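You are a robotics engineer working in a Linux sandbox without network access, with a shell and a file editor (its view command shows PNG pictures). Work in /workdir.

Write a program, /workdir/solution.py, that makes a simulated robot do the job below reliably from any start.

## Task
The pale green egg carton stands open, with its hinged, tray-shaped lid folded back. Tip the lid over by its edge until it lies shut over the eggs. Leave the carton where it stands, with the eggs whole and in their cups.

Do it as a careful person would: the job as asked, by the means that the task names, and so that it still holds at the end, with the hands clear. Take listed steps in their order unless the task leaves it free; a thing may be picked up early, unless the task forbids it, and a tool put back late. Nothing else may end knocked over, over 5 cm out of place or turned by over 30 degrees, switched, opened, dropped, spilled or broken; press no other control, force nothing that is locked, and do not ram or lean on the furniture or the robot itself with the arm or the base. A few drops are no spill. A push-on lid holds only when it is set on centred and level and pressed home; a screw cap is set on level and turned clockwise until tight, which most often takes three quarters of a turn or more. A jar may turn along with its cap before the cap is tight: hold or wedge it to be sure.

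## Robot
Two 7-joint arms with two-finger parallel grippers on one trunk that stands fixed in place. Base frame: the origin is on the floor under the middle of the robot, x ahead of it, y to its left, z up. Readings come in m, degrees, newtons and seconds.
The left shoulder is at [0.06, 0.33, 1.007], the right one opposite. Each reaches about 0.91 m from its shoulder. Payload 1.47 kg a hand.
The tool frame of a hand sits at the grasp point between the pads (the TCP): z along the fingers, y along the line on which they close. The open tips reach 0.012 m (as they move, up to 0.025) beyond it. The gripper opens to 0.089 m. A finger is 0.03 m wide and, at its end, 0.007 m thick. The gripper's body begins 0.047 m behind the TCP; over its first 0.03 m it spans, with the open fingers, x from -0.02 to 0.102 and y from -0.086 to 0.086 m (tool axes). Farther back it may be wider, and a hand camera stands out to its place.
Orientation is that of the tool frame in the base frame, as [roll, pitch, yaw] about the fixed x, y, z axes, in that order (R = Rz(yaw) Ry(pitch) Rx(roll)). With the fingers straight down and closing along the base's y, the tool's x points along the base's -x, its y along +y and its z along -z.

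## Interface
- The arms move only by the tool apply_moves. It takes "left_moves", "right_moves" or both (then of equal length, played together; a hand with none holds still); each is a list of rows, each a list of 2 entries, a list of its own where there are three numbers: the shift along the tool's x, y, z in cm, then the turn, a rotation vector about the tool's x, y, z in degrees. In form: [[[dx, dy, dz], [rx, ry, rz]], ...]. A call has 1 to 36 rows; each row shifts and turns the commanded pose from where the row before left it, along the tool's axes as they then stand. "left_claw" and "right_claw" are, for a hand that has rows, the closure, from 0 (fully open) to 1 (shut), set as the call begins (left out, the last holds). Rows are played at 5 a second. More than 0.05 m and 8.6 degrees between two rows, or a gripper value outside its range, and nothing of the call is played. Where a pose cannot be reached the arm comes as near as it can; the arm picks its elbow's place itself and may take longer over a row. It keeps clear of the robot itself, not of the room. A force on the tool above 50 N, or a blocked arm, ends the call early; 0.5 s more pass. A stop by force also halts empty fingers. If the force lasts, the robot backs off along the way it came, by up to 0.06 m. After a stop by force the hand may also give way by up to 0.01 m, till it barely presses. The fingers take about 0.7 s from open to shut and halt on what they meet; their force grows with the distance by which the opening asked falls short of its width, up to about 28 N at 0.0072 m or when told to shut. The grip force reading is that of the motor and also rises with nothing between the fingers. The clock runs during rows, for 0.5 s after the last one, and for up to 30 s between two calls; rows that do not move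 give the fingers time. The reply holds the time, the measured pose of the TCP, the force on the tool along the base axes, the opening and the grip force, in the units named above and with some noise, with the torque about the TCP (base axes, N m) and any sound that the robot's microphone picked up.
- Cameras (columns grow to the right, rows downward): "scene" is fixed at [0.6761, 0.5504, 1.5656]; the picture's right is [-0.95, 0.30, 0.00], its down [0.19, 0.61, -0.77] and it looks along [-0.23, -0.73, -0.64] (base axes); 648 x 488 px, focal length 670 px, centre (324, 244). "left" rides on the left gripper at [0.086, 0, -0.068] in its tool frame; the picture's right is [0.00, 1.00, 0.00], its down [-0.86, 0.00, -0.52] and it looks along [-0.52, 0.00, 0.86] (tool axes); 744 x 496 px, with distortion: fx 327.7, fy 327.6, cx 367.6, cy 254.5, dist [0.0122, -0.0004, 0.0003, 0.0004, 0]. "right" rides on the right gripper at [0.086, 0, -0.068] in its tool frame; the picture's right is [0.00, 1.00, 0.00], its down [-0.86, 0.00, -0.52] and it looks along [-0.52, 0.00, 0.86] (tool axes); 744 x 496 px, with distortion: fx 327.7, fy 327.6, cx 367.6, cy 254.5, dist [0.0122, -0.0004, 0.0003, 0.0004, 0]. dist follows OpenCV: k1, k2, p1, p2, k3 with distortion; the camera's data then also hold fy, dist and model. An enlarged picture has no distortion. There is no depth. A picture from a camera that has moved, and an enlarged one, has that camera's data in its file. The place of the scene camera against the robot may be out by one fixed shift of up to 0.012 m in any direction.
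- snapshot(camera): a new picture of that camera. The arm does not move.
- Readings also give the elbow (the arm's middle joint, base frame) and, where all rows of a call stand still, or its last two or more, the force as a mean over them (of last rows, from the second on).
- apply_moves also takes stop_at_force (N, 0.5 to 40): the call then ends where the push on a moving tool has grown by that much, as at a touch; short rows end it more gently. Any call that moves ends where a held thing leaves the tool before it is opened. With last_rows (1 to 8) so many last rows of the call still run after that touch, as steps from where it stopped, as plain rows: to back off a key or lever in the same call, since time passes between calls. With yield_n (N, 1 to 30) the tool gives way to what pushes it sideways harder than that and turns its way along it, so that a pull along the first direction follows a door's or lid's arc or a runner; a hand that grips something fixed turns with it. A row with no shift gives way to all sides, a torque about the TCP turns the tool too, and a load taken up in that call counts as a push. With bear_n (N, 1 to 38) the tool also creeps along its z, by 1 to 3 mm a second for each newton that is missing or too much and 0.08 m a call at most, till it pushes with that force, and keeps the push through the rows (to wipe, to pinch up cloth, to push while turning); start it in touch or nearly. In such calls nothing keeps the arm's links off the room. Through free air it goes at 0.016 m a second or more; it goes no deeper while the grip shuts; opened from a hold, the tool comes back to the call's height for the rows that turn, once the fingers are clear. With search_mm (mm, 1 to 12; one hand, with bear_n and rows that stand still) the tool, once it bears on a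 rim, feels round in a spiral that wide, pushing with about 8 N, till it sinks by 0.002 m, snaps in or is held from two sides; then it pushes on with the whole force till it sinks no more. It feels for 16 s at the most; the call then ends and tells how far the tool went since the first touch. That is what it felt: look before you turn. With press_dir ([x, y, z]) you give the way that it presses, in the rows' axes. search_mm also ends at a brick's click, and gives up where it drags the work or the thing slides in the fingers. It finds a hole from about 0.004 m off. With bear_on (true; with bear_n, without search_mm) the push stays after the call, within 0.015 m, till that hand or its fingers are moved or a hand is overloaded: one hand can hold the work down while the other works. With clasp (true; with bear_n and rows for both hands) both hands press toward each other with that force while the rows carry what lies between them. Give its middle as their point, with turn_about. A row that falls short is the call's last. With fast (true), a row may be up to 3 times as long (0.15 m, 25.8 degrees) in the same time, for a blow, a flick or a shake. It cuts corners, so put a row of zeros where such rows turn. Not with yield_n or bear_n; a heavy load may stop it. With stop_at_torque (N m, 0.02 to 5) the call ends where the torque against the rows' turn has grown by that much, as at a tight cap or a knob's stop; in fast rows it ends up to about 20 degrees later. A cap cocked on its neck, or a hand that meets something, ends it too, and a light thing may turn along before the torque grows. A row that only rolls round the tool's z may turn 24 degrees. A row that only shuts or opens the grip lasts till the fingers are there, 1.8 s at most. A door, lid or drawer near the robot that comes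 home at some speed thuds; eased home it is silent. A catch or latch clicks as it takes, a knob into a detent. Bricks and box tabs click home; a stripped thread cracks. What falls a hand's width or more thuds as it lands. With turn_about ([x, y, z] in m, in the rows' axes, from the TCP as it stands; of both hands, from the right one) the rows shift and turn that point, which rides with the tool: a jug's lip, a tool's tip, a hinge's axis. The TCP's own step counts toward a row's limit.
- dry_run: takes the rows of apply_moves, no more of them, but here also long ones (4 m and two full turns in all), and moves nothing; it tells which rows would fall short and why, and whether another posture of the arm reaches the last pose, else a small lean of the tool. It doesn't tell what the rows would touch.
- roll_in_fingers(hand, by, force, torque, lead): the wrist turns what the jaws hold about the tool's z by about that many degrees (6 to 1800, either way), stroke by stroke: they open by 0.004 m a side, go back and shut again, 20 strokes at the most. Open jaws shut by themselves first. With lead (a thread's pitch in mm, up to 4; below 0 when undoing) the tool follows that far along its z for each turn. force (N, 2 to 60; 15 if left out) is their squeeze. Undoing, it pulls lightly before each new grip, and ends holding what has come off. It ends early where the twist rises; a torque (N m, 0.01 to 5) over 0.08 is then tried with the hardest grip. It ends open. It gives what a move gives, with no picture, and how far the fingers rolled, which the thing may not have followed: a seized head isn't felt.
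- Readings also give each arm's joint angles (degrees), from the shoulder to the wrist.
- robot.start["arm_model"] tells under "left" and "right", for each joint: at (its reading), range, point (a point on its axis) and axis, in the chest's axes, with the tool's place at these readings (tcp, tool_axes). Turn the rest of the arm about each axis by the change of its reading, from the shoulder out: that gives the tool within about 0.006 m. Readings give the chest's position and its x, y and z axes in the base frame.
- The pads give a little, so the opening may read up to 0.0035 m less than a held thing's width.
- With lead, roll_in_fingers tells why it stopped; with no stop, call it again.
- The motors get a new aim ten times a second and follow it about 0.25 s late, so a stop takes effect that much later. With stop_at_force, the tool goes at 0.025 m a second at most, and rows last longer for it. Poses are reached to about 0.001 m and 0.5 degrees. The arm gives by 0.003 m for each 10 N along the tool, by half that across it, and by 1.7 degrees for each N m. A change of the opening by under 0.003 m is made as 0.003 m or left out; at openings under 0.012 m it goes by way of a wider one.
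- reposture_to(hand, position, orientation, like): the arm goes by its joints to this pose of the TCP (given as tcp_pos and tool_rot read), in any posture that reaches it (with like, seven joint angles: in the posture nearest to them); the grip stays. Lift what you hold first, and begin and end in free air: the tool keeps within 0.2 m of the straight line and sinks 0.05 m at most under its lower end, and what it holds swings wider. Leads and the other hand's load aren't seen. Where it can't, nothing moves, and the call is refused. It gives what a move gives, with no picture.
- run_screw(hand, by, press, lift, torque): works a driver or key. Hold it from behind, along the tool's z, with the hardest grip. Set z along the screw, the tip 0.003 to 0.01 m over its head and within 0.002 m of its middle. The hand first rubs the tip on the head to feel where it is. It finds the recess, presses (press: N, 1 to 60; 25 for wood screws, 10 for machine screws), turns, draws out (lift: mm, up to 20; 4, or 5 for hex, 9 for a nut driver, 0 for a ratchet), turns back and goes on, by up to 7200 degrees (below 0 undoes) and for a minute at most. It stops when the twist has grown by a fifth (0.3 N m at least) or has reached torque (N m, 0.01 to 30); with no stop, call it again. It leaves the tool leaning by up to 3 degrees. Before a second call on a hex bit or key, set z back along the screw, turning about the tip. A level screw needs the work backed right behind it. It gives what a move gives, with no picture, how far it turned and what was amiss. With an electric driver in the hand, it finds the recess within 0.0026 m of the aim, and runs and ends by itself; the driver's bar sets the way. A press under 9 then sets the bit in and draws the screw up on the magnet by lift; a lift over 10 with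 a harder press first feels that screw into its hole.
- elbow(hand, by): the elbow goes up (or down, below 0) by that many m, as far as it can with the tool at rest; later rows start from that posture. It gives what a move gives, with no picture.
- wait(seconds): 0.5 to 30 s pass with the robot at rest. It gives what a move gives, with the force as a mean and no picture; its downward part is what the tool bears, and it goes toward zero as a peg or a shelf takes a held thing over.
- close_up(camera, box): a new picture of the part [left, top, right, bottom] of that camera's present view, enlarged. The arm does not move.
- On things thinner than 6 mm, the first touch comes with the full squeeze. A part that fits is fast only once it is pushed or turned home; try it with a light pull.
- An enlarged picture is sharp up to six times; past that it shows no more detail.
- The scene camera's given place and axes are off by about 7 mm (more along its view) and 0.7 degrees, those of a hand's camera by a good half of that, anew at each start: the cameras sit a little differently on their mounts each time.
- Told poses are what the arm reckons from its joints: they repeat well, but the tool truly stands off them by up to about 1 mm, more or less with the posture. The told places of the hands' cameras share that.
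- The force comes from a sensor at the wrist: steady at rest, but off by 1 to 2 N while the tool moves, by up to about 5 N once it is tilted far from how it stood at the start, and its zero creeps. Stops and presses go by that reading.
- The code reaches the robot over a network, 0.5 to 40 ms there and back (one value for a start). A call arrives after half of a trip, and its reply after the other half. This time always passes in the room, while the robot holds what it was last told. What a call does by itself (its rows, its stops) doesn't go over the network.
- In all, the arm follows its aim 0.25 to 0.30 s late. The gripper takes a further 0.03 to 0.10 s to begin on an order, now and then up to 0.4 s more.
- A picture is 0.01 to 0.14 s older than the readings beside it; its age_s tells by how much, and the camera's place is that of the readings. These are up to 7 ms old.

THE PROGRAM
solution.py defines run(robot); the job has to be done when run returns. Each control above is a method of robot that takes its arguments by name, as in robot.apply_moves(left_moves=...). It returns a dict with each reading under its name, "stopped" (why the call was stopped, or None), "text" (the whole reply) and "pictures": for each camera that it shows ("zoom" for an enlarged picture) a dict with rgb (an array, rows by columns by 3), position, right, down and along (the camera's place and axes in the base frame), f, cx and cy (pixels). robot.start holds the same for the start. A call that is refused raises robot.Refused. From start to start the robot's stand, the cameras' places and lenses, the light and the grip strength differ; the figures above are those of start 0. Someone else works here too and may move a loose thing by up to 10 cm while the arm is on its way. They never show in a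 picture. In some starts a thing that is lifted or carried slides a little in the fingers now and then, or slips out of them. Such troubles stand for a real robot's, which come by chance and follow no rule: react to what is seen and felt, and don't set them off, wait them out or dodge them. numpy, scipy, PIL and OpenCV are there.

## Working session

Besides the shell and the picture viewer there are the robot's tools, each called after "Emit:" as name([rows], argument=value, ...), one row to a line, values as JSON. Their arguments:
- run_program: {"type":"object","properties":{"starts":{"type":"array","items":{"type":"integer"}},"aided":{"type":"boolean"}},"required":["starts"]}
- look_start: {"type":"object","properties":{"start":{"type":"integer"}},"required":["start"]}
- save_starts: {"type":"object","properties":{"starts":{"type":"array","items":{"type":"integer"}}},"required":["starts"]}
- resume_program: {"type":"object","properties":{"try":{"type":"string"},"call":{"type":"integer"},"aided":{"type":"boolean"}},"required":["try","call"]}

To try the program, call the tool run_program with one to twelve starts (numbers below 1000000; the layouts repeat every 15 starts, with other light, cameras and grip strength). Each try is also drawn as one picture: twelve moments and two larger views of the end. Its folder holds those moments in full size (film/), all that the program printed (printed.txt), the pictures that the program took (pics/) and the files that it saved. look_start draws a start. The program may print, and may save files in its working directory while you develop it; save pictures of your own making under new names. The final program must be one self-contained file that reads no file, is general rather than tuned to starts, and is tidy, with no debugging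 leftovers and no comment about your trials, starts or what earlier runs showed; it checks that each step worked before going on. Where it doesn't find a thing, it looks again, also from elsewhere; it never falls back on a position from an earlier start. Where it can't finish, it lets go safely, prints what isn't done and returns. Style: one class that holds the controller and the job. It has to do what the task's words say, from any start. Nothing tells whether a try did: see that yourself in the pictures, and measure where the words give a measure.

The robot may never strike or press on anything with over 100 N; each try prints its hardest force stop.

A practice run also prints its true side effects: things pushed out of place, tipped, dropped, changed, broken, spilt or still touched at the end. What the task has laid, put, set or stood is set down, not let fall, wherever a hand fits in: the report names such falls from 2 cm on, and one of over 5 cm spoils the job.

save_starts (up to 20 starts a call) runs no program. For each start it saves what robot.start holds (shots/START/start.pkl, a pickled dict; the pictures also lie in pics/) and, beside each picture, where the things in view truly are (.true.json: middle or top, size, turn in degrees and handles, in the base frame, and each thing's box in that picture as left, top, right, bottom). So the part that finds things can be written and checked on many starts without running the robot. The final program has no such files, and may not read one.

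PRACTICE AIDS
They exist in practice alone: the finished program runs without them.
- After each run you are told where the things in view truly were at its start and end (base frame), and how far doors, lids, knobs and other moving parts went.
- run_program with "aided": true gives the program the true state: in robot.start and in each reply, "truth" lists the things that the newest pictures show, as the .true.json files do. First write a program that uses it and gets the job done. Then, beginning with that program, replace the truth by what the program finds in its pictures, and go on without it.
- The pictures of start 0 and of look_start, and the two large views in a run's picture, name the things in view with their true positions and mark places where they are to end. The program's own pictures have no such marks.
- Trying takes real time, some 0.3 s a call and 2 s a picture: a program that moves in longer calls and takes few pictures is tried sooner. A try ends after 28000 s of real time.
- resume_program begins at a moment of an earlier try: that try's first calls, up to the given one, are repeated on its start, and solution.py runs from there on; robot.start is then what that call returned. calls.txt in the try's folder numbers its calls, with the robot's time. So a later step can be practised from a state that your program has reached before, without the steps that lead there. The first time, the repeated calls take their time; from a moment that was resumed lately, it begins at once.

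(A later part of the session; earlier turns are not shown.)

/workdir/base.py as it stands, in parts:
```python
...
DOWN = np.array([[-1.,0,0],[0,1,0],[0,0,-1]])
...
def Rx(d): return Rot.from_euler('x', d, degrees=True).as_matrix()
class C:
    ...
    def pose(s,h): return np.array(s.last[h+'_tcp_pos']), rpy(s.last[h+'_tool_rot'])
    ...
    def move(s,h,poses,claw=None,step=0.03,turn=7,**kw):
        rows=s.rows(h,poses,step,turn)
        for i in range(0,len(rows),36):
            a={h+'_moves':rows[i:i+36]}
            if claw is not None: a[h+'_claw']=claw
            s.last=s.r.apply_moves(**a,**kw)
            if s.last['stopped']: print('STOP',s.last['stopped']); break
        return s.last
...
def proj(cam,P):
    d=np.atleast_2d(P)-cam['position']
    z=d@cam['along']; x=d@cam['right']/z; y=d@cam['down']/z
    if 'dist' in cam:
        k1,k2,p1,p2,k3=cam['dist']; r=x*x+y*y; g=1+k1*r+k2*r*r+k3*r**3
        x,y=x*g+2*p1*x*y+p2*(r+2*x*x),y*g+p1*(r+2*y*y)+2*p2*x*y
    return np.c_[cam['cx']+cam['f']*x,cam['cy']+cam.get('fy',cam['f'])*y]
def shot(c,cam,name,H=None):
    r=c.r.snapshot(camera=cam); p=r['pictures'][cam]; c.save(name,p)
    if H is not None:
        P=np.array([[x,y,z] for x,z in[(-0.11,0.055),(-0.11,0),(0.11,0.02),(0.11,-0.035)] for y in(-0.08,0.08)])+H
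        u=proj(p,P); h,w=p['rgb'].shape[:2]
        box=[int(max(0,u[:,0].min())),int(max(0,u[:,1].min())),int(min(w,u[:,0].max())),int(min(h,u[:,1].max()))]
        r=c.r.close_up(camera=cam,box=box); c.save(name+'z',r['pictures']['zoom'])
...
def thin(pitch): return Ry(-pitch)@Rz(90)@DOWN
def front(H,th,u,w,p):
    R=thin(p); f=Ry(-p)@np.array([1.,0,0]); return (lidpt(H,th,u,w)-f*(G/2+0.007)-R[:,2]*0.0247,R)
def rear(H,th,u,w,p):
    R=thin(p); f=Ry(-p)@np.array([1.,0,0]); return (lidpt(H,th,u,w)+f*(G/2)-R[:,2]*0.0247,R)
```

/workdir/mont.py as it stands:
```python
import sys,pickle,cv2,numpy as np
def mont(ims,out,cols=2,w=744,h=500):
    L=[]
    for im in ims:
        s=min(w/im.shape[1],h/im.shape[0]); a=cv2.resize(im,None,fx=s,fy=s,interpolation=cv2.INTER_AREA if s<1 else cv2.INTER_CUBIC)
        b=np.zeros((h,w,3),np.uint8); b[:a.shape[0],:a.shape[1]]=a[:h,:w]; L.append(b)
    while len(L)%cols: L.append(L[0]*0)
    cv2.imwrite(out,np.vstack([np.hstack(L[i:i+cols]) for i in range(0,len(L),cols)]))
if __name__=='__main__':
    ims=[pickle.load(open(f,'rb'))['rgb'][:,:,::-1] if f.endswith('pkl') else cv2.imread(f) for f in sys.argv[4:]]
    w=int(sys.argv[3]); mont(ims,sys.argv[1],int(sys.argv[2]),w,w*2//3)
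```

View /workdir/view/a.jpg

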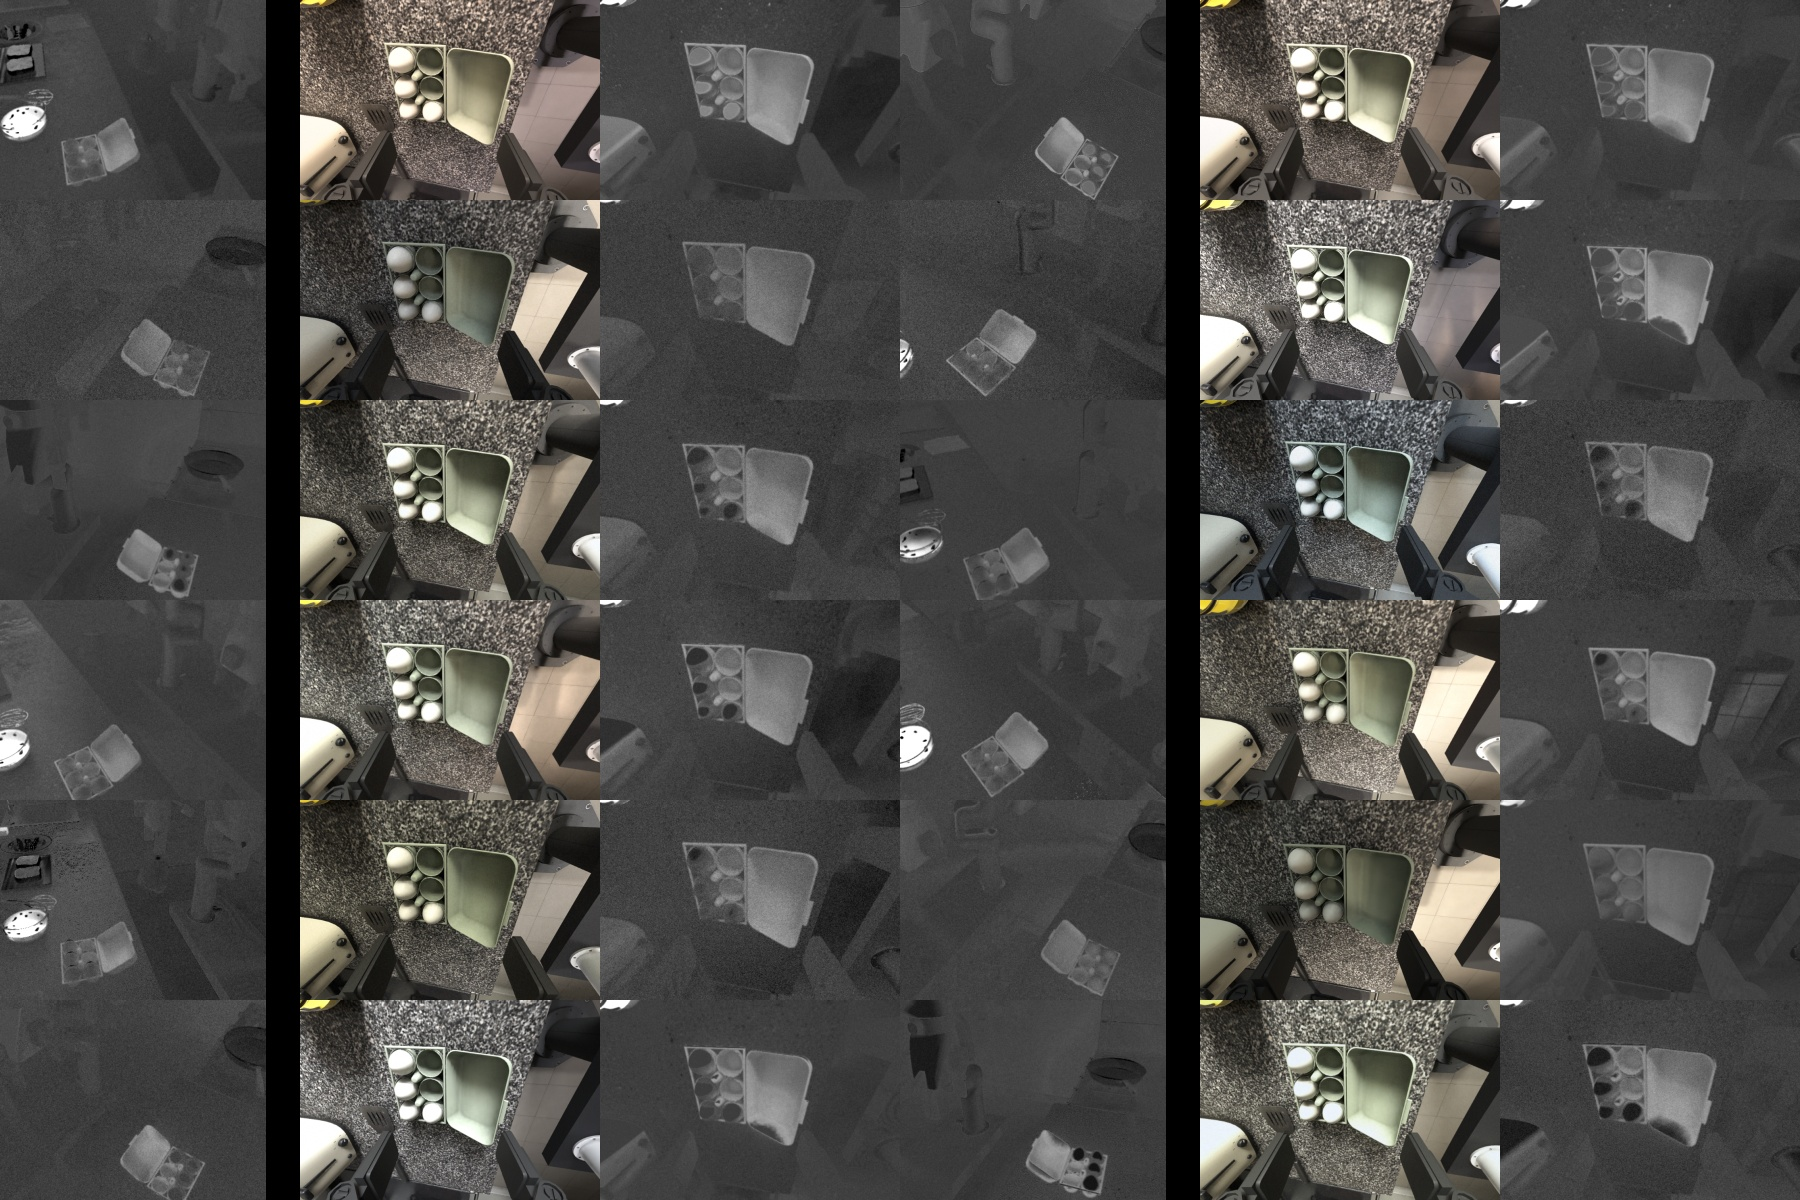

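```bash
cd /workdir; cat > calib.py <<'EOF'
import pickle,cv2,numpy as np,sys
from scipy.spatial.transform import Rotation as Rot
from scipy.optimize import least_squares
from base import proj
np.set_printoptions(precision=2,suppress=True,linewidth=200)
def green(rgb):
    im=rgb.astype(np.float32)+4
    b=cv2.GaussianBlur(im,(0,0),2)
    ok=(b.min(2)>30)&(b.max(2)<235)
    rg=np.median((b[...,0]/b[...,1])[ok]); bg=np.median((b[...,2]/b[...,1])[ok])
    r,g,bl=im[...,0]/rg,im[...,1],im[...,2]/bg
    E=(g-0.6*r-0.4*bl).astype(np.float32)
    bad=(b.max(2)>248)|(cv2.GaussianBlur(np.abs(r-bl),(0,0),1.5)>0.35*b[...,1]+10)
    return E,cv2.dilate(bad.astype(np.uint8),np.ones((5,5)))>0
def ring(u0,u1,hb,r,w,n=6):
    a=np.radians(np.linspace(0,90,n)); P=[]
    for k,(cu,cb) in enumerate([(u1-r,hb-r),(u0+r,hb-r),(u0+r,-hb+r),(u1-r,-hb+r)]):
        P.append(np.c_[cu+r*np.cos(a+k*np.pi/2),cb+r*np.sin(a+k*np.pi/2),np.full(n,w)])
    return np.vstack(P)
def box(u0,u1,hb,w0,w1): return np.array([[u,b,w] for u in(u0,u1) for b in(-hb,hb) for w in(w0,w1)])
NAMES='u0 u1 hb r w0 h1 i1 r1 h2 i2 tu tb tw0 tw1 f0 f1 fb fz0 fz1'.split()
D0=np.array([2,104,76,16,0.5,34,5,14,38,9,110,20,3,7,0,106,78,-4,-1.])
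def parts(D):
    d=dict(zip(NAMES,D/1000)); g=lambda s:[d[k] for k in s.split()]
    u0,u1,hb,r,w0,h1,i1,r1,h2,i2=g('u0 u1 hb r w0 h1 i1 r1 h2 i2')
    lid=np.vstack([ring(u0,u1,hb,r,w0),ring(u0+i1,u1-i1,hb-i1,r1,h1),ring(u0+i2,u1-i2,hb-i2,max(r1-(i2-i1),0.002),h2)])
    tab=box(0.1,*g('tu tb tw0 tw1')); fr=box(*g('f0 f1 fb fz0 fz1'))
    eggs=np.vstack([ring(0.005,0.101,0.074,0.02,0.004),ring(0.018,0.088,0.06,0.01,0.028)])
    cups=np.vstack([ring(0.003,0.103,0.076,0.024,-0.004),ring(0.011,0.095,0.068,0.016,-0.035)])
    return [(lid,1,1),(tab,1,1),(fr,0,1),(eggs,0,0),(cups,0,0)]
def world(P,onlid,pose):
    t=np.radians(pose[4])*onlid; y=np.radians(pose[3])
    a=P[:,0]*np.cos(t)-P[:,2]*np.sin(t); z=P[:,0]*np.sin(t)+P[:,2]*np.cos(t)
    return np.c_[a*np.cos(y)-P[:,1]*np.sin(y),a*np.sin(y)+P[:,1]*np.cos(y),z]+pose[:3]
def camera(v,off):
    C=np.c_[v['right'],v['down'],v['along']]; C2=C@Rot.from_rotvec(np.radians(off[3:6])).as_matrix()
    return dict(v,position=v['position']+C@off[:3]/1000,right=C2[:,0],down=C2[:,1],along=C2[:,2])
def fingers(v,cam):
    p,R=v['tcp']; g=v['grip']/2; m=np.zeros(v['rgb'].shape[:2],np.uint8)
    for s in(-1,1):
        P=np.array([[x,s*y,z] for x in(-0.018,0.019) for y,z in[(g-0.003,0.028),(g+0.012,0.028),(g-0.003,-0.04),(g+0.035,-0.04)]])@R.T+p
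        cv2.fillConvexPoly(m,cv2.convexHull(np.int32(proj(cam,P))),1)
    return m>0
def measure(v,D,pose,off,L):
    cam=camera(v,off); PS=parts(D); W=[world(P,o,pose) for P,o,_ in PS]; U=[proj(cam,w) for w in W]
    hull=[cv2.convexHull(u.astype(np.float32),returnPoints=False)[:,0] for u in U]
    h,w=v['E'].shape; base=v['bad']|fingers(v,cam); out=[]; n0=np.cumsum([0]+[len(u) for u in U])
    for k,(P,o,use) in enumerate(PS):
        if not use: continue
        m=base.astype(np.uint8)
        for j in range(len(PS)):
            if j!=k: cv2.fillConvexPoly(m,np.int32(U[j][hull[j]].round()),1)
        i0=hull[k]; i1=np.roll(i0,-1); d=U[k][i1]-U[k][i0]; ln=np.linalg.norm(d,axis=1); cum=np.r_[0,np.cumsum(ln)]
        s=np.arange(2,cum[-1],4. if k!=1 else 2); e=np.searchsorted(cum,s,'right')-1; f=(s-cum[e])/ln[e]
        p=U[k][i0[e]]+d[e]*f[:,None]; t=d[e]/ln[e,None]; n=np.c_[t[:,1],-t[:,0]]
        ok=(p[:,0]>8)&(p[:,0]<w-8)&(p[:,1]>8)&(p[:,1]<h-8)
        for o_ in(0,3,6):
            q=np.int32(np.clip(p+n*o_,0,[w-1,h-1])); ok&=m[q[:,1],q[:,0]]==0
        if not ok.any(): continue
        p,t,n,e,f=p[ok],t[ok],n[ok],e[ok],f[ok]
        r=np.arange(-L-4,L+4.1,0.5); prof=0
        for a in(-3,-1.5,0,1.5,3):
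            q=(p+t*a)[:,None]+n[:,None]*r[None,:,None]-PIX
            prof=prof+cv2.remap(v['E'],q[...,0].astype(np.float32),q[...,1].astype(np.float32),cv2.INTER_LINEAR,borderMode=cv2.BORDER_REPLICATE)/5
        x=np.arange(-8,9)*0.5; ker=-x*np.exp(-x*x/2/1.5**2); ker/=ker[:8].sum()
        resp=np.lib.stride_tricks.sliding_window_view(prof,17,axis=1)@ker
        j=resp[:,1:-1].argmax(1)+1; I=np.arange(len(j)); a,b,c=resp[I,j-1],resp[I,j],resp[I,j+1]
        sh=-L+0.5*(j+np.clip(0.5*(a-c)/np.minimum(a-2*b+c,-1e-6),-1,1))
        wt=np.clip((b-2)/4,0,1)
        out.append(np.c_[i0[e]+n0[k],i1[e]+n0[k],f,n,p+n*sh[:,None],wt,np.full(len(j),k)])
    return np.vstack(out)
def resid(v,M,PS,pose,off):
    U=proj(camera(v,off),np.vstack([world(P,o,pose) for P,o,_ in PS]))
    p=U[M[:,0].astype(int)]*(1-M[:,2:3])+U[M[:,1].astype(int)]*M[:,2:3]
    return ((p-M[:,5:7])*M[:,3:5]).sum(1)*M[:,7]
PIX=0.5
def load(s):
    V=pickle.load(open(f'runs/009_start{s}/views.pkl','rb')); out=[]
    for v in V:
        if v['cam']!='left': continue
        L=[x for x in v['truth'] if x['name']=='egg carton lid'][0]
        v['pose']=np.r_[L['pivot'],0,L['now']]; v['E'],v['bad']=green(v['rgb']); out.append(v)
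    return out
if __name__=='__main__':
    SS=[0,1,2,3,5,7,8,9,10,14]; data=[load(s) for s in SS]; nD=len(D0)
    x=np.r_[D0,np.zeros(6*len(SS))]
    for it,L in enumerate([14,14,8,5,3,3,3]):
        Ms=[[measure(v,x[:nD],v['pose'],x[nD+6*i:nD+6*i+6],L) for v in V] for i,V in enumerate(data)]
        def F(x,only=None):
            PS=parts(x[:nD])
            return np.concatenate([np.concatenate([resid(v,M,PS,v['pose'],x[nD+6*i:nD+6*i+6]) for v,M in zip(V,Ms[i])]) for i,V in enumerate(data)]+[(x[:nD]-D0)*(30 if it<1 else 0.5)])
        for k in range(3):
            r=F(x); J=np.array([(F(x+1e-3*e)-r)/1e-3 for e in np.eye(len(x))]).T
            w=1/(1+(r/(L/4))**2); w[-nD:]=1
            x=x-np.linalg.solve(J.T@(J*w[:,None]),J.T@(w*r))
        print(it,np.median(abs(r[r!=0])),np.sqrt(np.mean(r**2)))
    print(dict(zip(NAMES,x[:nD].round(1).tolist()))); print(x[nD:].reshape(-1,6))
    pickle.dump(x,open('calib.pkl','wb'))
    from mont import mont
    ims=[]
    for v,M in zip(data[5],Ms[5]):
        im=cv2.resize(v['rgb'][:,:,::-1],None,fx=2,fy=2); r=resid(v,M,parts(x[:nD]),v['pose'],x[nD+30:nD+36])
        for m,rr in zip(M,r): cv2.circle(im,np.int32(m[5:7]*2),2,(0,255,0) if abs(rr)<0.7 and m[7]>0.3 else (0,0,255),-1)
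        ims.append(im[:800,200:1400])
    mont(ims[:6],'view/a.jpg',3,600,400)
EOF
time python3 calib.py
```

```text
0 0.7282604505604551 2.182667604956398
1 0.4101000257576264 1.6789090273749676
2 0.37201717436902526 0.8169377920269296
3 0.35317162045686257 0.7960009628419296
4 0.33123010604164693 0.7409008095466986
5 0.3247528156183836 0.7253564956774033
6 0.3257236745631342 0.7237229492871293
{'u0': 1.6, 'u1': 104.5, 'hb': 76.6, 'r': 18.1, 'w0': 0.1, 'h1': 29.2, 'i1': 5.7, 'r1': 18.9, 'h2': 34.2, 'i2': 10.3, 'tu': 109.6, 'tb': 18.4, 'tw0': 0.9, 'tw1': 6.8, 'f0': -0.3, 'f1': 105.7, 'fb': 78.0, 'fz0': -3.7, 'fz1': -1.1}
[[ 1.02 -1.9  -1.28 -0.   -0.28 -0.79]
 [-3.77 -1.05 -6.86 -0.08  0.29  0.19]
 [ 1.44 -1.1   2.45 -0.37 -0.02 -0.07]
 [ 1.39 -0.06 -6.02  0.45 -0.44 -0.12]
 [-1.67  1.53 -5.21 -0.52  0.45 -0.09]
 [-1.28 -4.04 -6.59  0.22 -0.42  0.58]
 [ 0.23 -4.43  7.48 -0.45 -0.33 -0.31]
 [ 1.06 -1.53 -1.35 -0.1   0.09  0.06]
 [ 1.05 -1.29 -4.73  0.57  0.19  0.14]
 [ 1.48 -2.02  3.82  0.17 -0.32  0.07]]
real	0m28.152s
user	0m30.256s
sys	0m0.147s
```

View /workdir/view/a.jpg

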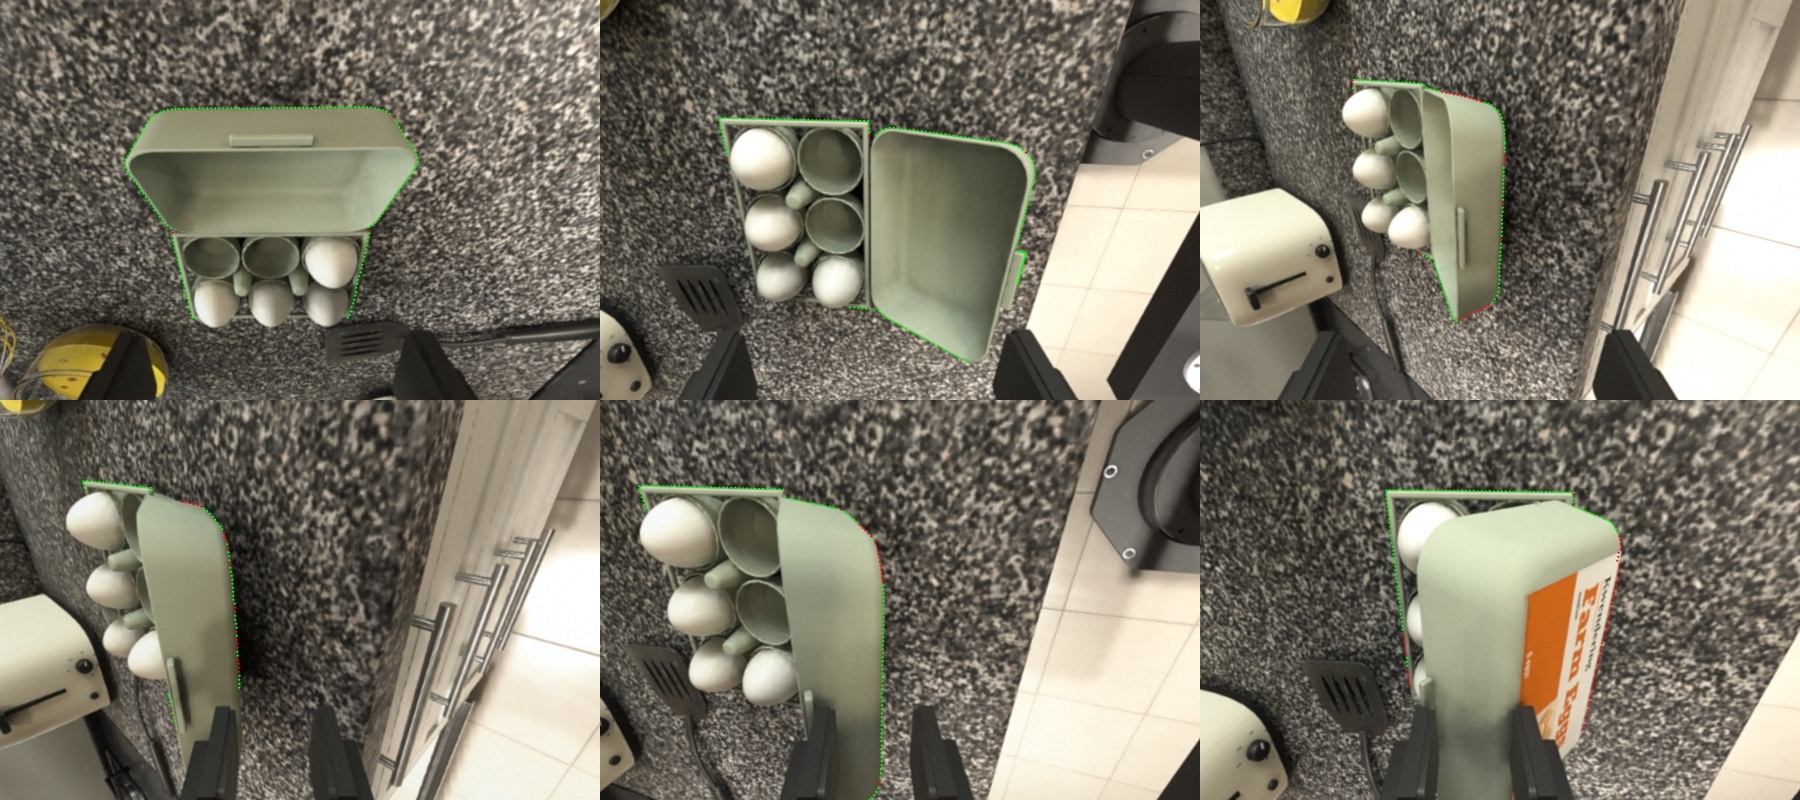

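```bash
cd /workdir; cat > t2.py <<'EOF'
from calib import *
X=pickle.load(open('calib.pkl','rb')); D=X[:len(D0)]; PS=parts(D)
data={s:load(s) for s in [0,1,2,3,4,5,6,7,8,9,10,14]}
for use in [(0,1),(0,1,2),(0,1,2,3)]:
  E=[]
  for s,V in data.items():
    V=[V[i] for i in use]; x=np.r_[V[0]['pose'],np.zeros(6)]
    for L in [14,14,8,5,3,3]:
        Ms=[measure(v,D,x[:5],x[5:],L) for v in V]
        F=lambda x:np.concatenate([resid(v,M,PS,x[:5],x[5:]) for v,M in zip(V,Ms)]+[x[5:]/[4,4,6,.4,.4,.4]*2])
        for k in range(3):
            r=F(x); J=np.array([(F(x+1e-5*e)-r)/1e-5 for e in np.eye(len(x))]).T
            w=1/(1+(r/(L/4))**2); w[-6:]=1
            x=x-np.linalg.solve(J.T@(J*w[:,None]),J.T@(w*r))
    e=(x[:5]-V[0]['pose'])*[1000,1000,1000,1,1]; E.append(e)
    if len(use)==4: print(s,e,x[5:],np.median(abs(r[r!=0])).round(2))
  print(use,'mean',np.mean(E,0),'std',np.std(E,0))
EOF
python3 t2.py; cat > exp1.py <<'EOF'
def run(robot):
    c=C(robot)
    L=lid(robot.start); H=np.array(L['pivot'])
    c.move('right',[([0.30,-0.3,1.25],DOWN)])
    c.move('left',[(H+[-0.1,0.0,0.15],thin(20)),front(H,150,0.17,0.0,45)],claw=1-G/0.089)
    for un in [0.107,0.105,0.103,0.101,0.099,0.097]:
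        H=np.array(lid(c.last)['pivot'])
        c.move('left',[front(H,150,0.13,0.018,45),front(H,150,un,0.018,45)],step=0.008)
        out=[]
        for ths in [(150,140,130),(120,110,100),(90,80)]:
            c.move('left',[front(H,th,un,0.008,np.clip(th-100,15,45)) for th in ths],step=0.01)
            out.append((lid(c.last)['now'],lid(c.last)['pivot'][0],c.last['left_ft_force'][2]))
        print(un,out)
        c.move('left',[front(H,80,0.125,0.008,15),front(H,80,0.125,-0.015,15)]+[front(H,th,0.095,-0.006-0.007,15) for th in range(80,131,10)]+[front(H,130,0.14,-0.013,15),front(H,150,0.14,0.018,45)],step=0.01)
EOF
cat base.py exp1.py > solution.py
```

```text
(0, 1) mean [-0.1   0.16 -0.02 -0.02 -0.04] std [0.69 0.76 3.49 0.24 0.17]
(0, 1, 2) mean [-0.03  0.14 -0.27  0.03 -0.04] std [0.56 0.75 1.3  0.25 0.16]
0 [-0.02  0.44 -1.56  0.19 -0.34] [ 0.85 -3.06  0.05 -0.14 -0.12 -0.86] 0.2
1 [0.56 1.8  0.03 0.12 0.26] [-4.16  0.55 -5.13  0.02  0.42  0.05] 0.25
2 [-0.15 -0.01 -0.3   0.05 -0.11] [ 1.28 -1.48  2.45 -0.41  0.06 -0.11] 0.21
3 [-0.82  0.69 -0.23  0.48 -0.34] [ 0.35 -1.5  -6.13  0.11 -0.02 -0.37] 0.24
4 [-0.23 -0.73 -1.14 -0.32 -0.3 ] [ 0.92 -2.11 -1.7   0.18  0.17  0.23] 0.38
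5 [ 0.74 -0.23 -3.44  0.24 -0.11] [-0.68 -0.36 -2.31 -0.56  0.26 -0.4 ] 0.35
6 [ 0.01 -0.26 -0.37  0.21 -0.14] [ 0.71 -1.61  0.01  0.09  0.43  0.04] 0.25
7 [ 0.07  0.02 -0.45 -0.18  0.02] [-1.08 -4.29 -6.32  0.21 -0.45  0.72] 0.2
8 [ 0.64 -0.91  0.51 -0.05 -0.2 ] [-1.17 -4.15  6.59 -0.28 -0.22 -0.2 ] 0.26
9 [-0.18  0.02  0.74 -0.06 -0.02] [ 0.66 -0.33 -2.33  0.1   0.14  0.13] 0.19
10 [ 0.05 -0.2  -0.22  0.1   0.09] [ 1.28 -1.41 -4.19  0.65  0.15  0.12] 0.29
14 [-1.28  1.26  1.69  0.28 -0.23] [ 0.25 -0.14  2.13  0.14  0.07 -0.08] 0.28
(0, 1, 2, 3) mean [-0.05  0.16 -0.39  0.09 -0.12] std [0.55 0.75 1.22 0.21 0.17]
```

Emit:
run_program(starts=[13], aided=true)

```text
start 13: the program ran to its end; ended at 97 s after 32 calls; force stops 0; side effects: egg was pushed out of place; egg was pushed out of place; egg was pushed out of place; egg was pushed out of place; egg carton was pushed out of place; picture: runs/010_start13/film.png
truly, at the start (base frame, m): egg carton lid middle [0.509, 0.0, 0.951], turned to 150.0 degrees (shut 0.0, open 150.0); egg middle [0.595, 0.05, 0.944], turned -120.0 degrees; egg middle [0.645, 0.05, 0.944], turned -170.0 degrees; egg carton middle [0.62, 0.0, 0.927], turned 90.0 degrees; egg middle [0.645, 0.0, 0.944], turned 140.0 degrees; egg middle [0.645, -0.051, 0.944], turned 90.0 degrees
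truly, at the end (base frame, m): egg carton lid middle [0.469, -0.002, 0.921], turned to 150.0 degrees (shut 0.0, open 150.0); egg middle [0.446, 0.024, 0.934], turned 165.0 degrees; egg middle [0.481, 0.0, 0.934], turned 155.0 degrees; egg middle [0.481, 0.049, 0.94], turned -82.0 degrees; egg middle [0.491, -0.053, 0.937], turned 75.0 degrees; egg carton middle [0.578, -0.002, 0.956], turned 90.0 degrees; top drawer middle [0.741, 0.1, 0.776], slid to 0.0 (shut 0.0, open 0.63)
truly, parts that move: egg carton lid turns from 0 (shut) to 150 (open) degrees: 150 at the start, 23.5 to 150 on the way, 150 at the end; top drawer slides from 0 (shut) to 630 (open) mm: 0 at the start, 0 to 0 on the way, 0 at the end; toaster browning dial turns from 0 (shut) to 250 (open) degrees: 100 at the start, 100 to 100 on the way, 100 at the end; toaster cancel button slides from 0 (shut) to 2 (open) mm: -0 at the start, -0 to -0 on the way, -0 at the end
0.107 [(130.8, 0.567, 0.1), (101.8, 0.568, 0.1), (82.3, 0.568, 0.4)]
0.105 [(130.4, 0.568, 0.3), (101.3, 0.568, 0.5), (81.8, 0.568, 0.5)]
0.103 [(130.6, 0.568, 0.0), (101.1, 0.568, 0.4), (81.8, 0.568, 1.9)]
0.101 [(127.2, 0.568, 0.0), (100.3, 0.568, 1.4), (80.7, 0.568, 2.8)]
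0.099 [(128.1, 0.571, -0.2), (99.1, 0.572, 3.0), (78.9, 0.572, 6.3)]
0.097 [(25.5, 0.514, 0.1), (23.8, 0.528, 0.9), (23.5, 0.55, 2.0)]
```

```bash
cd /workdir/runs/010_start13; ls film; tail -12 calls.txt | tr '\n' ';'; python3 ../../mont.py ../../view/a.jpg 3 540 $(ls film/*.png | tail -6)
```

```text
00_0s.png
01_6s.png
02_22s.png
03_28s.png
04_37s.png
05_43s.png
06_58s.png
07_67s.png
08_72s.png
09_81s.png
10_97s.png
11_97s.png
21 59.2 s apply_moves;22 66.8 s apply_moves;23 68.5 s apply_moves;24 70.3 s apply_moves;25 72.3 s apply_moves;26 73.7 s apply_moves;27 81.2 s apply_moves;28 84.4 s apply_moves;29 86.4 s apply_moves;30 88.4 s apply_moves;31 89.8 s apply_moves;32 97.3 s apply_moves;
```

View /workdir/view/a.jpg

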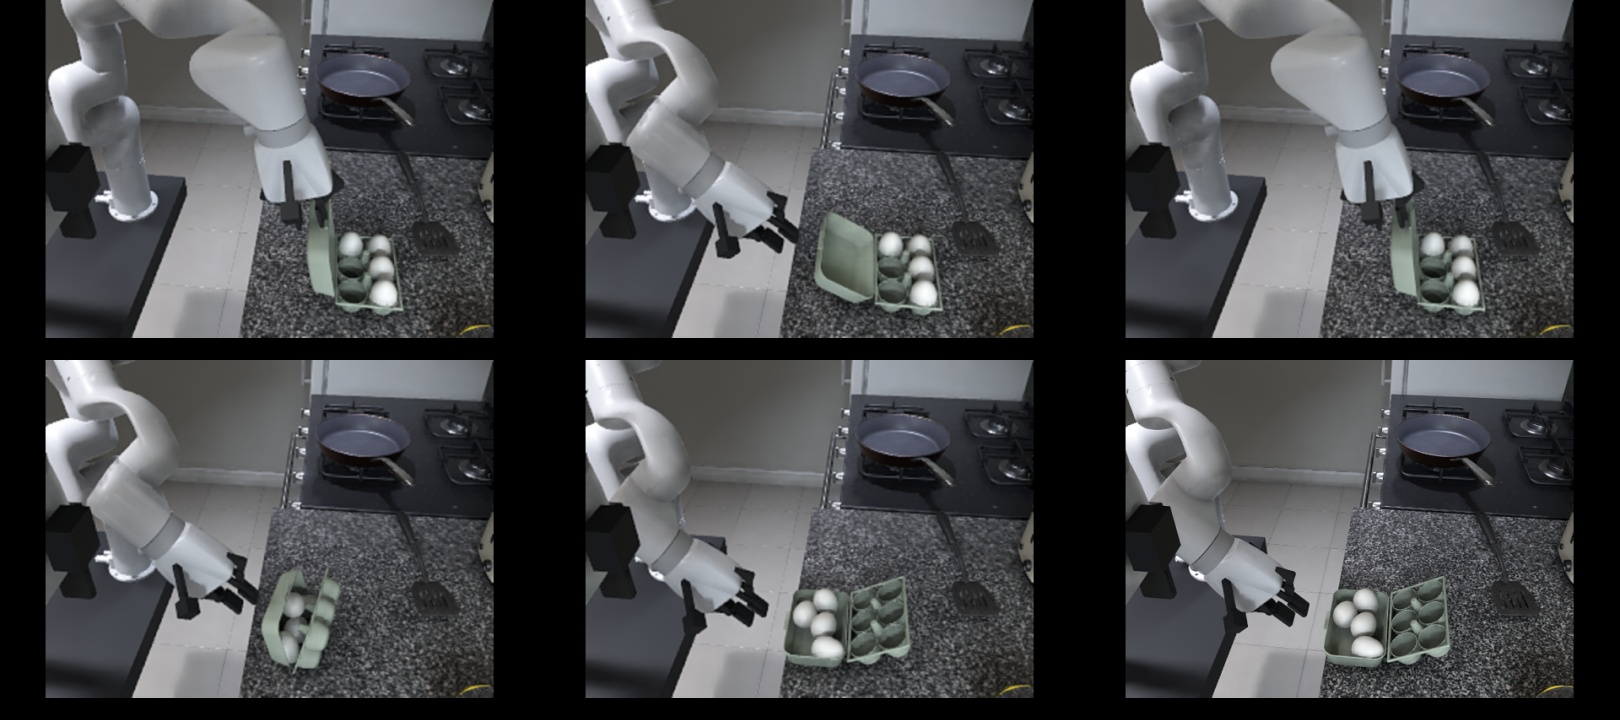

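```bash
cd /workdir; cat > t3.py <<'EOF'
from calib import *
from mont import mont
X=pickle.load(open('calib.pkl','rb')); SS=[0,1,2,3,5,7,8,9,10,14]; ims=[]
for s in [0,2,5,8]:
    V=load(s); off=X[len(D0):].reshape(-1,6)[SS.index(s)]
    for v,tip,im in [(V[1],0.012,np.max([v['rgb'] for v in V[:3]],0)),(V[3],0.0247,V[3]['rgb'])]:
        cam=camera(v,off); p,R=v['tcp']; g=v['grip']/2
        im=cv2.resize((255*(im[:,:,::-1]/255)**0.6).astype(np.uint8),None,fx=4,fy=4,interpolation=cv2.INTER_CUBIC); crops=[]
        for sg in(-1,1):
            P=np.array([[x,sg*y,z] for x in(-0.015,0.015) for y in(g,g+0.007) for z in(tip,tip-0.02)])@R.T+p
            U=proj(cam,P)*4
            for u in U: cv2.circle(im,np.int32(u),2,(0,0,255),-1)
            c=np.int32(U[4]); crops.append(im[c[1]-70:c[1]+230,c[0]-150:c[0]+150])
        ims.append(np.hstack(crops))
mont(ims,'view/a.jpg',2,600,300)
EOF
python3 t3.py
```

```text
(no output)
```

View /workdir/view/a.jpg

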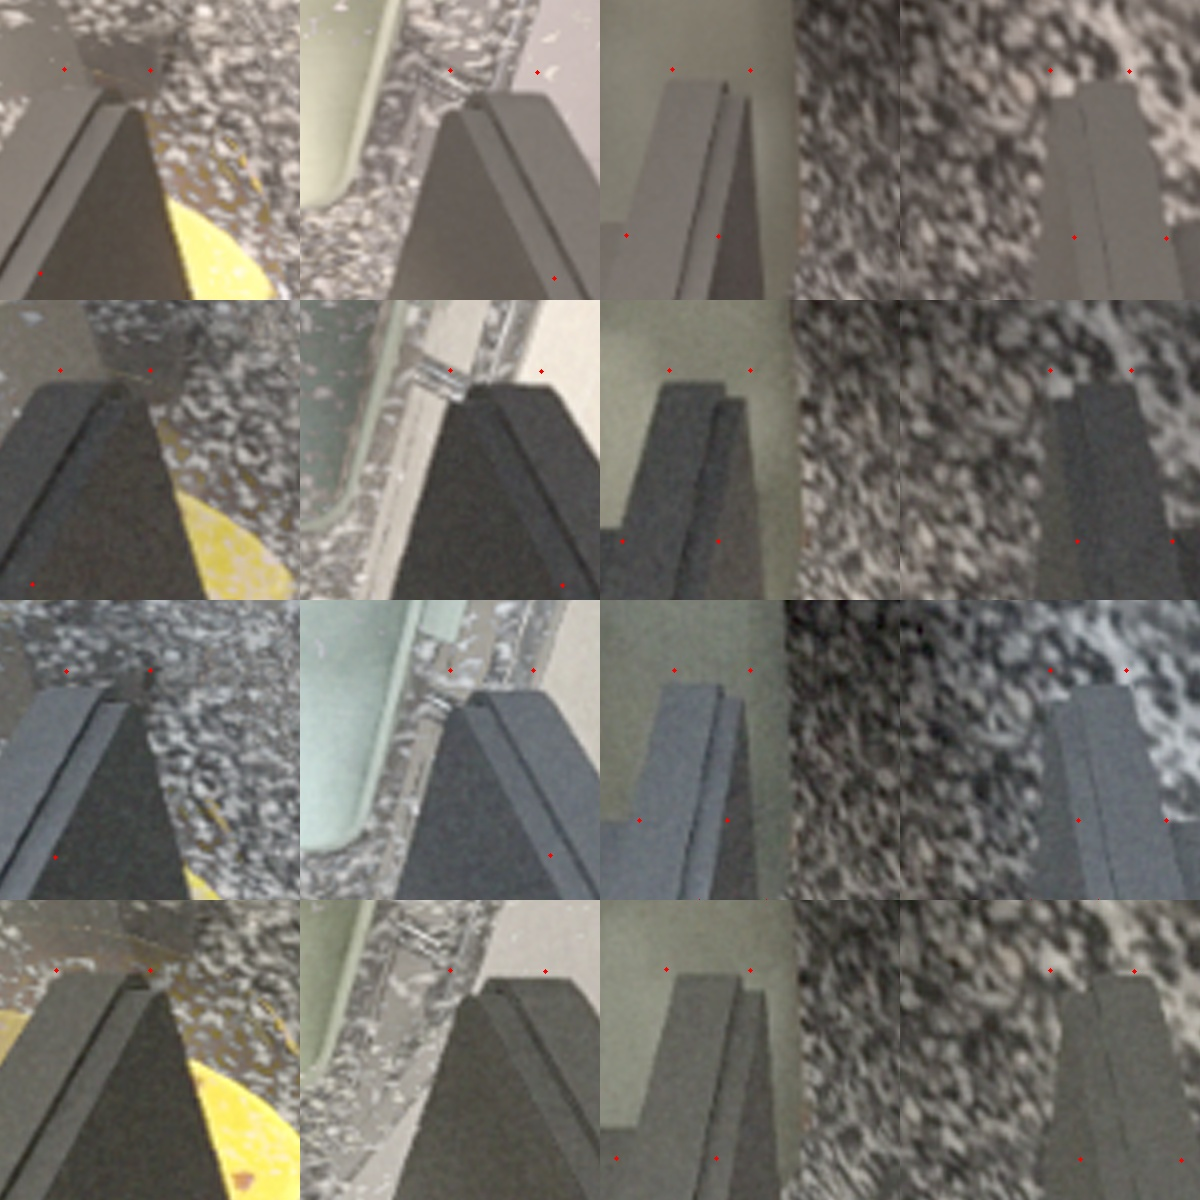

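```bash
cd /workdir; cat > exp1.py <<'EOF'
def run(robot):
    c=C(robot)
    L=lid(robot.start); H=np.array(L['pivot'])
    c.move('right',[([0.30,-0.3,1.25],DOWN)])
    for d,p in [(0,15),(0.12,15),(0.12,30),(0.4,30)]:
        h=H+[d,0,0]
        rows=c.rows('left',[front(h,150,0.135,0.018,45),front(h,100,0.104,0.008,p),rear(h,50,0.09,0.038,p),rear(h,0,0.09,0.038,p)],step=1,turn=200)
        r=robot.dry_run(left_moves=rows); print({k:v for k,v in r.items() if k not in('truth',)})
    r=c.move('left',[(H+[-0.03,0.1,0.15],Rx(-35)@thin(0))],step=0.03); print(r['text'][:330]); print(list(r.keys()))
    for i in range(3):
        r=robot.wait(seconds=0.5); print(r['left_tcp_pos'],r['left_tool_rot'])
    shot(c,'left','v')
EOF
cat base.py exp1.py > solution.py
```

```text
(no output)
```

Emit:
run_program(starts=[0], aided=true)

```text
start 0: the program ran to its end; ended at 9 s after 10 calls; force stops 0; side effects: none; picture: runs/011_start0/film.png
truly, at the start (base frame, m): egg carton lid middle [0.559, 0.05, 0.951], turned to 150.0 degrees (shut 0.0, open 150.0); egg middle [0.645, 0.101, 0.944], turned -120.0 degrees; egg middle [0.695, -0.001, 0.944], turned 90.0 degrees; egg carton middle [0.67, 0.05, 0.927], turned 90.0 degrees; egg middle [0.695, 0.05, 0.944], turned 140.0 degrees; egg middle [0.695, 0.101, 0.944], turned -170.0 degrees
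truly, at the end (base frame, m): egg carton lid middle [0.559, 0.05, 0.951], turned to 150.0 degrees (shut 0.0, open 150.0); egg middle [0.645, 0.101, 0.944], turned -120.0 degrees; egg middle [0.695, 0.101, 0.944], turned -170.0 degrees; egg middle [0.695, 0.05, 0.944], turned 140.0 degrees; egg carton middle [0.67, 0.05, 0.927], turned 90.0 degrees; egg middle [0.695, -0.001, 0.944], turned 90.0 degrees; turner middle [0.795, 0.28, 0.92], turned -84.0 degrees; top drawer middle [0.791, 0.15, 0.776], slid to 0.0 (shut 0.0, open 0.63); toaster cancel button middle [0.92, 0.295, 0.948], slid to -0.0 (shut 0.0, open 0.002); glass mixing bowl middle [0.83, -0.15, 0.948], turned -90.0 degrees; bacon bit middle [0.864, -0.124, 0.947], turned -10.0 degrees; bacon bit middle [0.832, -0.188, 0.947], turned -80.0 degrees
truly, parts that move: egg carton lid turns from 0 (shut) to 150 (open) degrees: 150 at the start, 150 to 150 on the way, 150 at the end; toaster browning dial turns from 0 (shut) to 250 (open) degrees: 100 at the start, 100 to 100 on the way, 100 at the end; top drawer slides from 0 (shut) to 630 (open) mm: 0 at the start, 0 to 0 on the way, 0 at the end; toaster cancel button slides from 0 (shut) to 2 (open) mm: -0 at the start, -0 to -0 on the way, -0 at the end
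{'stopped': None, 'text': 'every row is in reach', 'every row is in reach': '', 'pictures': {}}
{'stopped': None, 'text': 'left hand would fall short: row 3, 4 (row 3: the arm is stretched; short by 0.051 m and 0.0 degrees; no clear posture reaches the last pose from here)', 'left hand would fall short': 'row 3, 4 (row 3: the arm is stretched; short by 0.051 m and 0.0 degrees; no clear posture reaches the last pose from here)', 'pictures': {}}
{'stopped': None, 'text': 'left hand would fall short: row 4 (row 4: the arm is stretched; short by 0.022 m and 0.0 degrees; no clear posture reaches the last pose from here; it does with the tool turned by [0.0, -30.0, 0.0] degrees about the base axes)', 'left hand would fall short': 'row 4 (row 4: the arm is stretched; short by 0.022 m and 0.0 degrees; no clear posture reaches the last pose from here; it does with the tool turned by [0.0, -30.0, 0.0] degrees about the base axes)', 'pictures': {}}
{'stopped': None, 'text': 'left hand would fall short: row 2, 3, 4 (row 2: the arm is stretched; short by 0.108 m and 14.0 degrees; no clear posture reaches the last pose from here)', 'left hand would fall short': 'row 2, 3, 4 (row 2: the arm is stretched; short by 0.108 m and 14.0 degrees; no clear posture reaches the last pose from here)', 'pictures': {}}
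time: 5.6
left_tcp_pos: [0.5877, 0.1504, 1.0955]
left_tool_rot: [180.0, -35.2, -89.9]
left_ft_force: [0.1, 0.3, 0.0]
left_ft_torque: [-0.03, -0.01, 0.01]
left_grip_width: 0.0889
left_grasp_force: 0.1
left_joint angles: [40.3, 12.9, -40.9, 89.9, 44.0, 82.9, -96.5]
left_elbow: [0.1621, 0.2889, 1.2841]
right_tcp_pos: [0.3, -0.2999,
['stopped', 'text', 'time', 'left_tcp_pos', 'left_tool_rot', 'left_ft_force', 'left_ft_torque', 'left_grip_width', 'left_grasp_force', 'left_joint angles', 'left_elbow', 'right_tcp_pos', 'right_tool_rot', 'right_ft_force', 'right_ft_torque', 'right_grip_width', 'right_grasp_force', 'right_joint angles', 'right_elbow', "left joints allow a turn about the tool's z of", 'chest position', 'chest axes', 'truth', 'pictures']
[0.5872, 0.1501, 1.0953] [-179.9, -35.2, -90.0]
[0.5873, 0.15, 1.0953] [-179.9, -35.1, -90.0]
[0.5872, 0.15, 1.0953] [-179.9, -35.2, -90.0]
```

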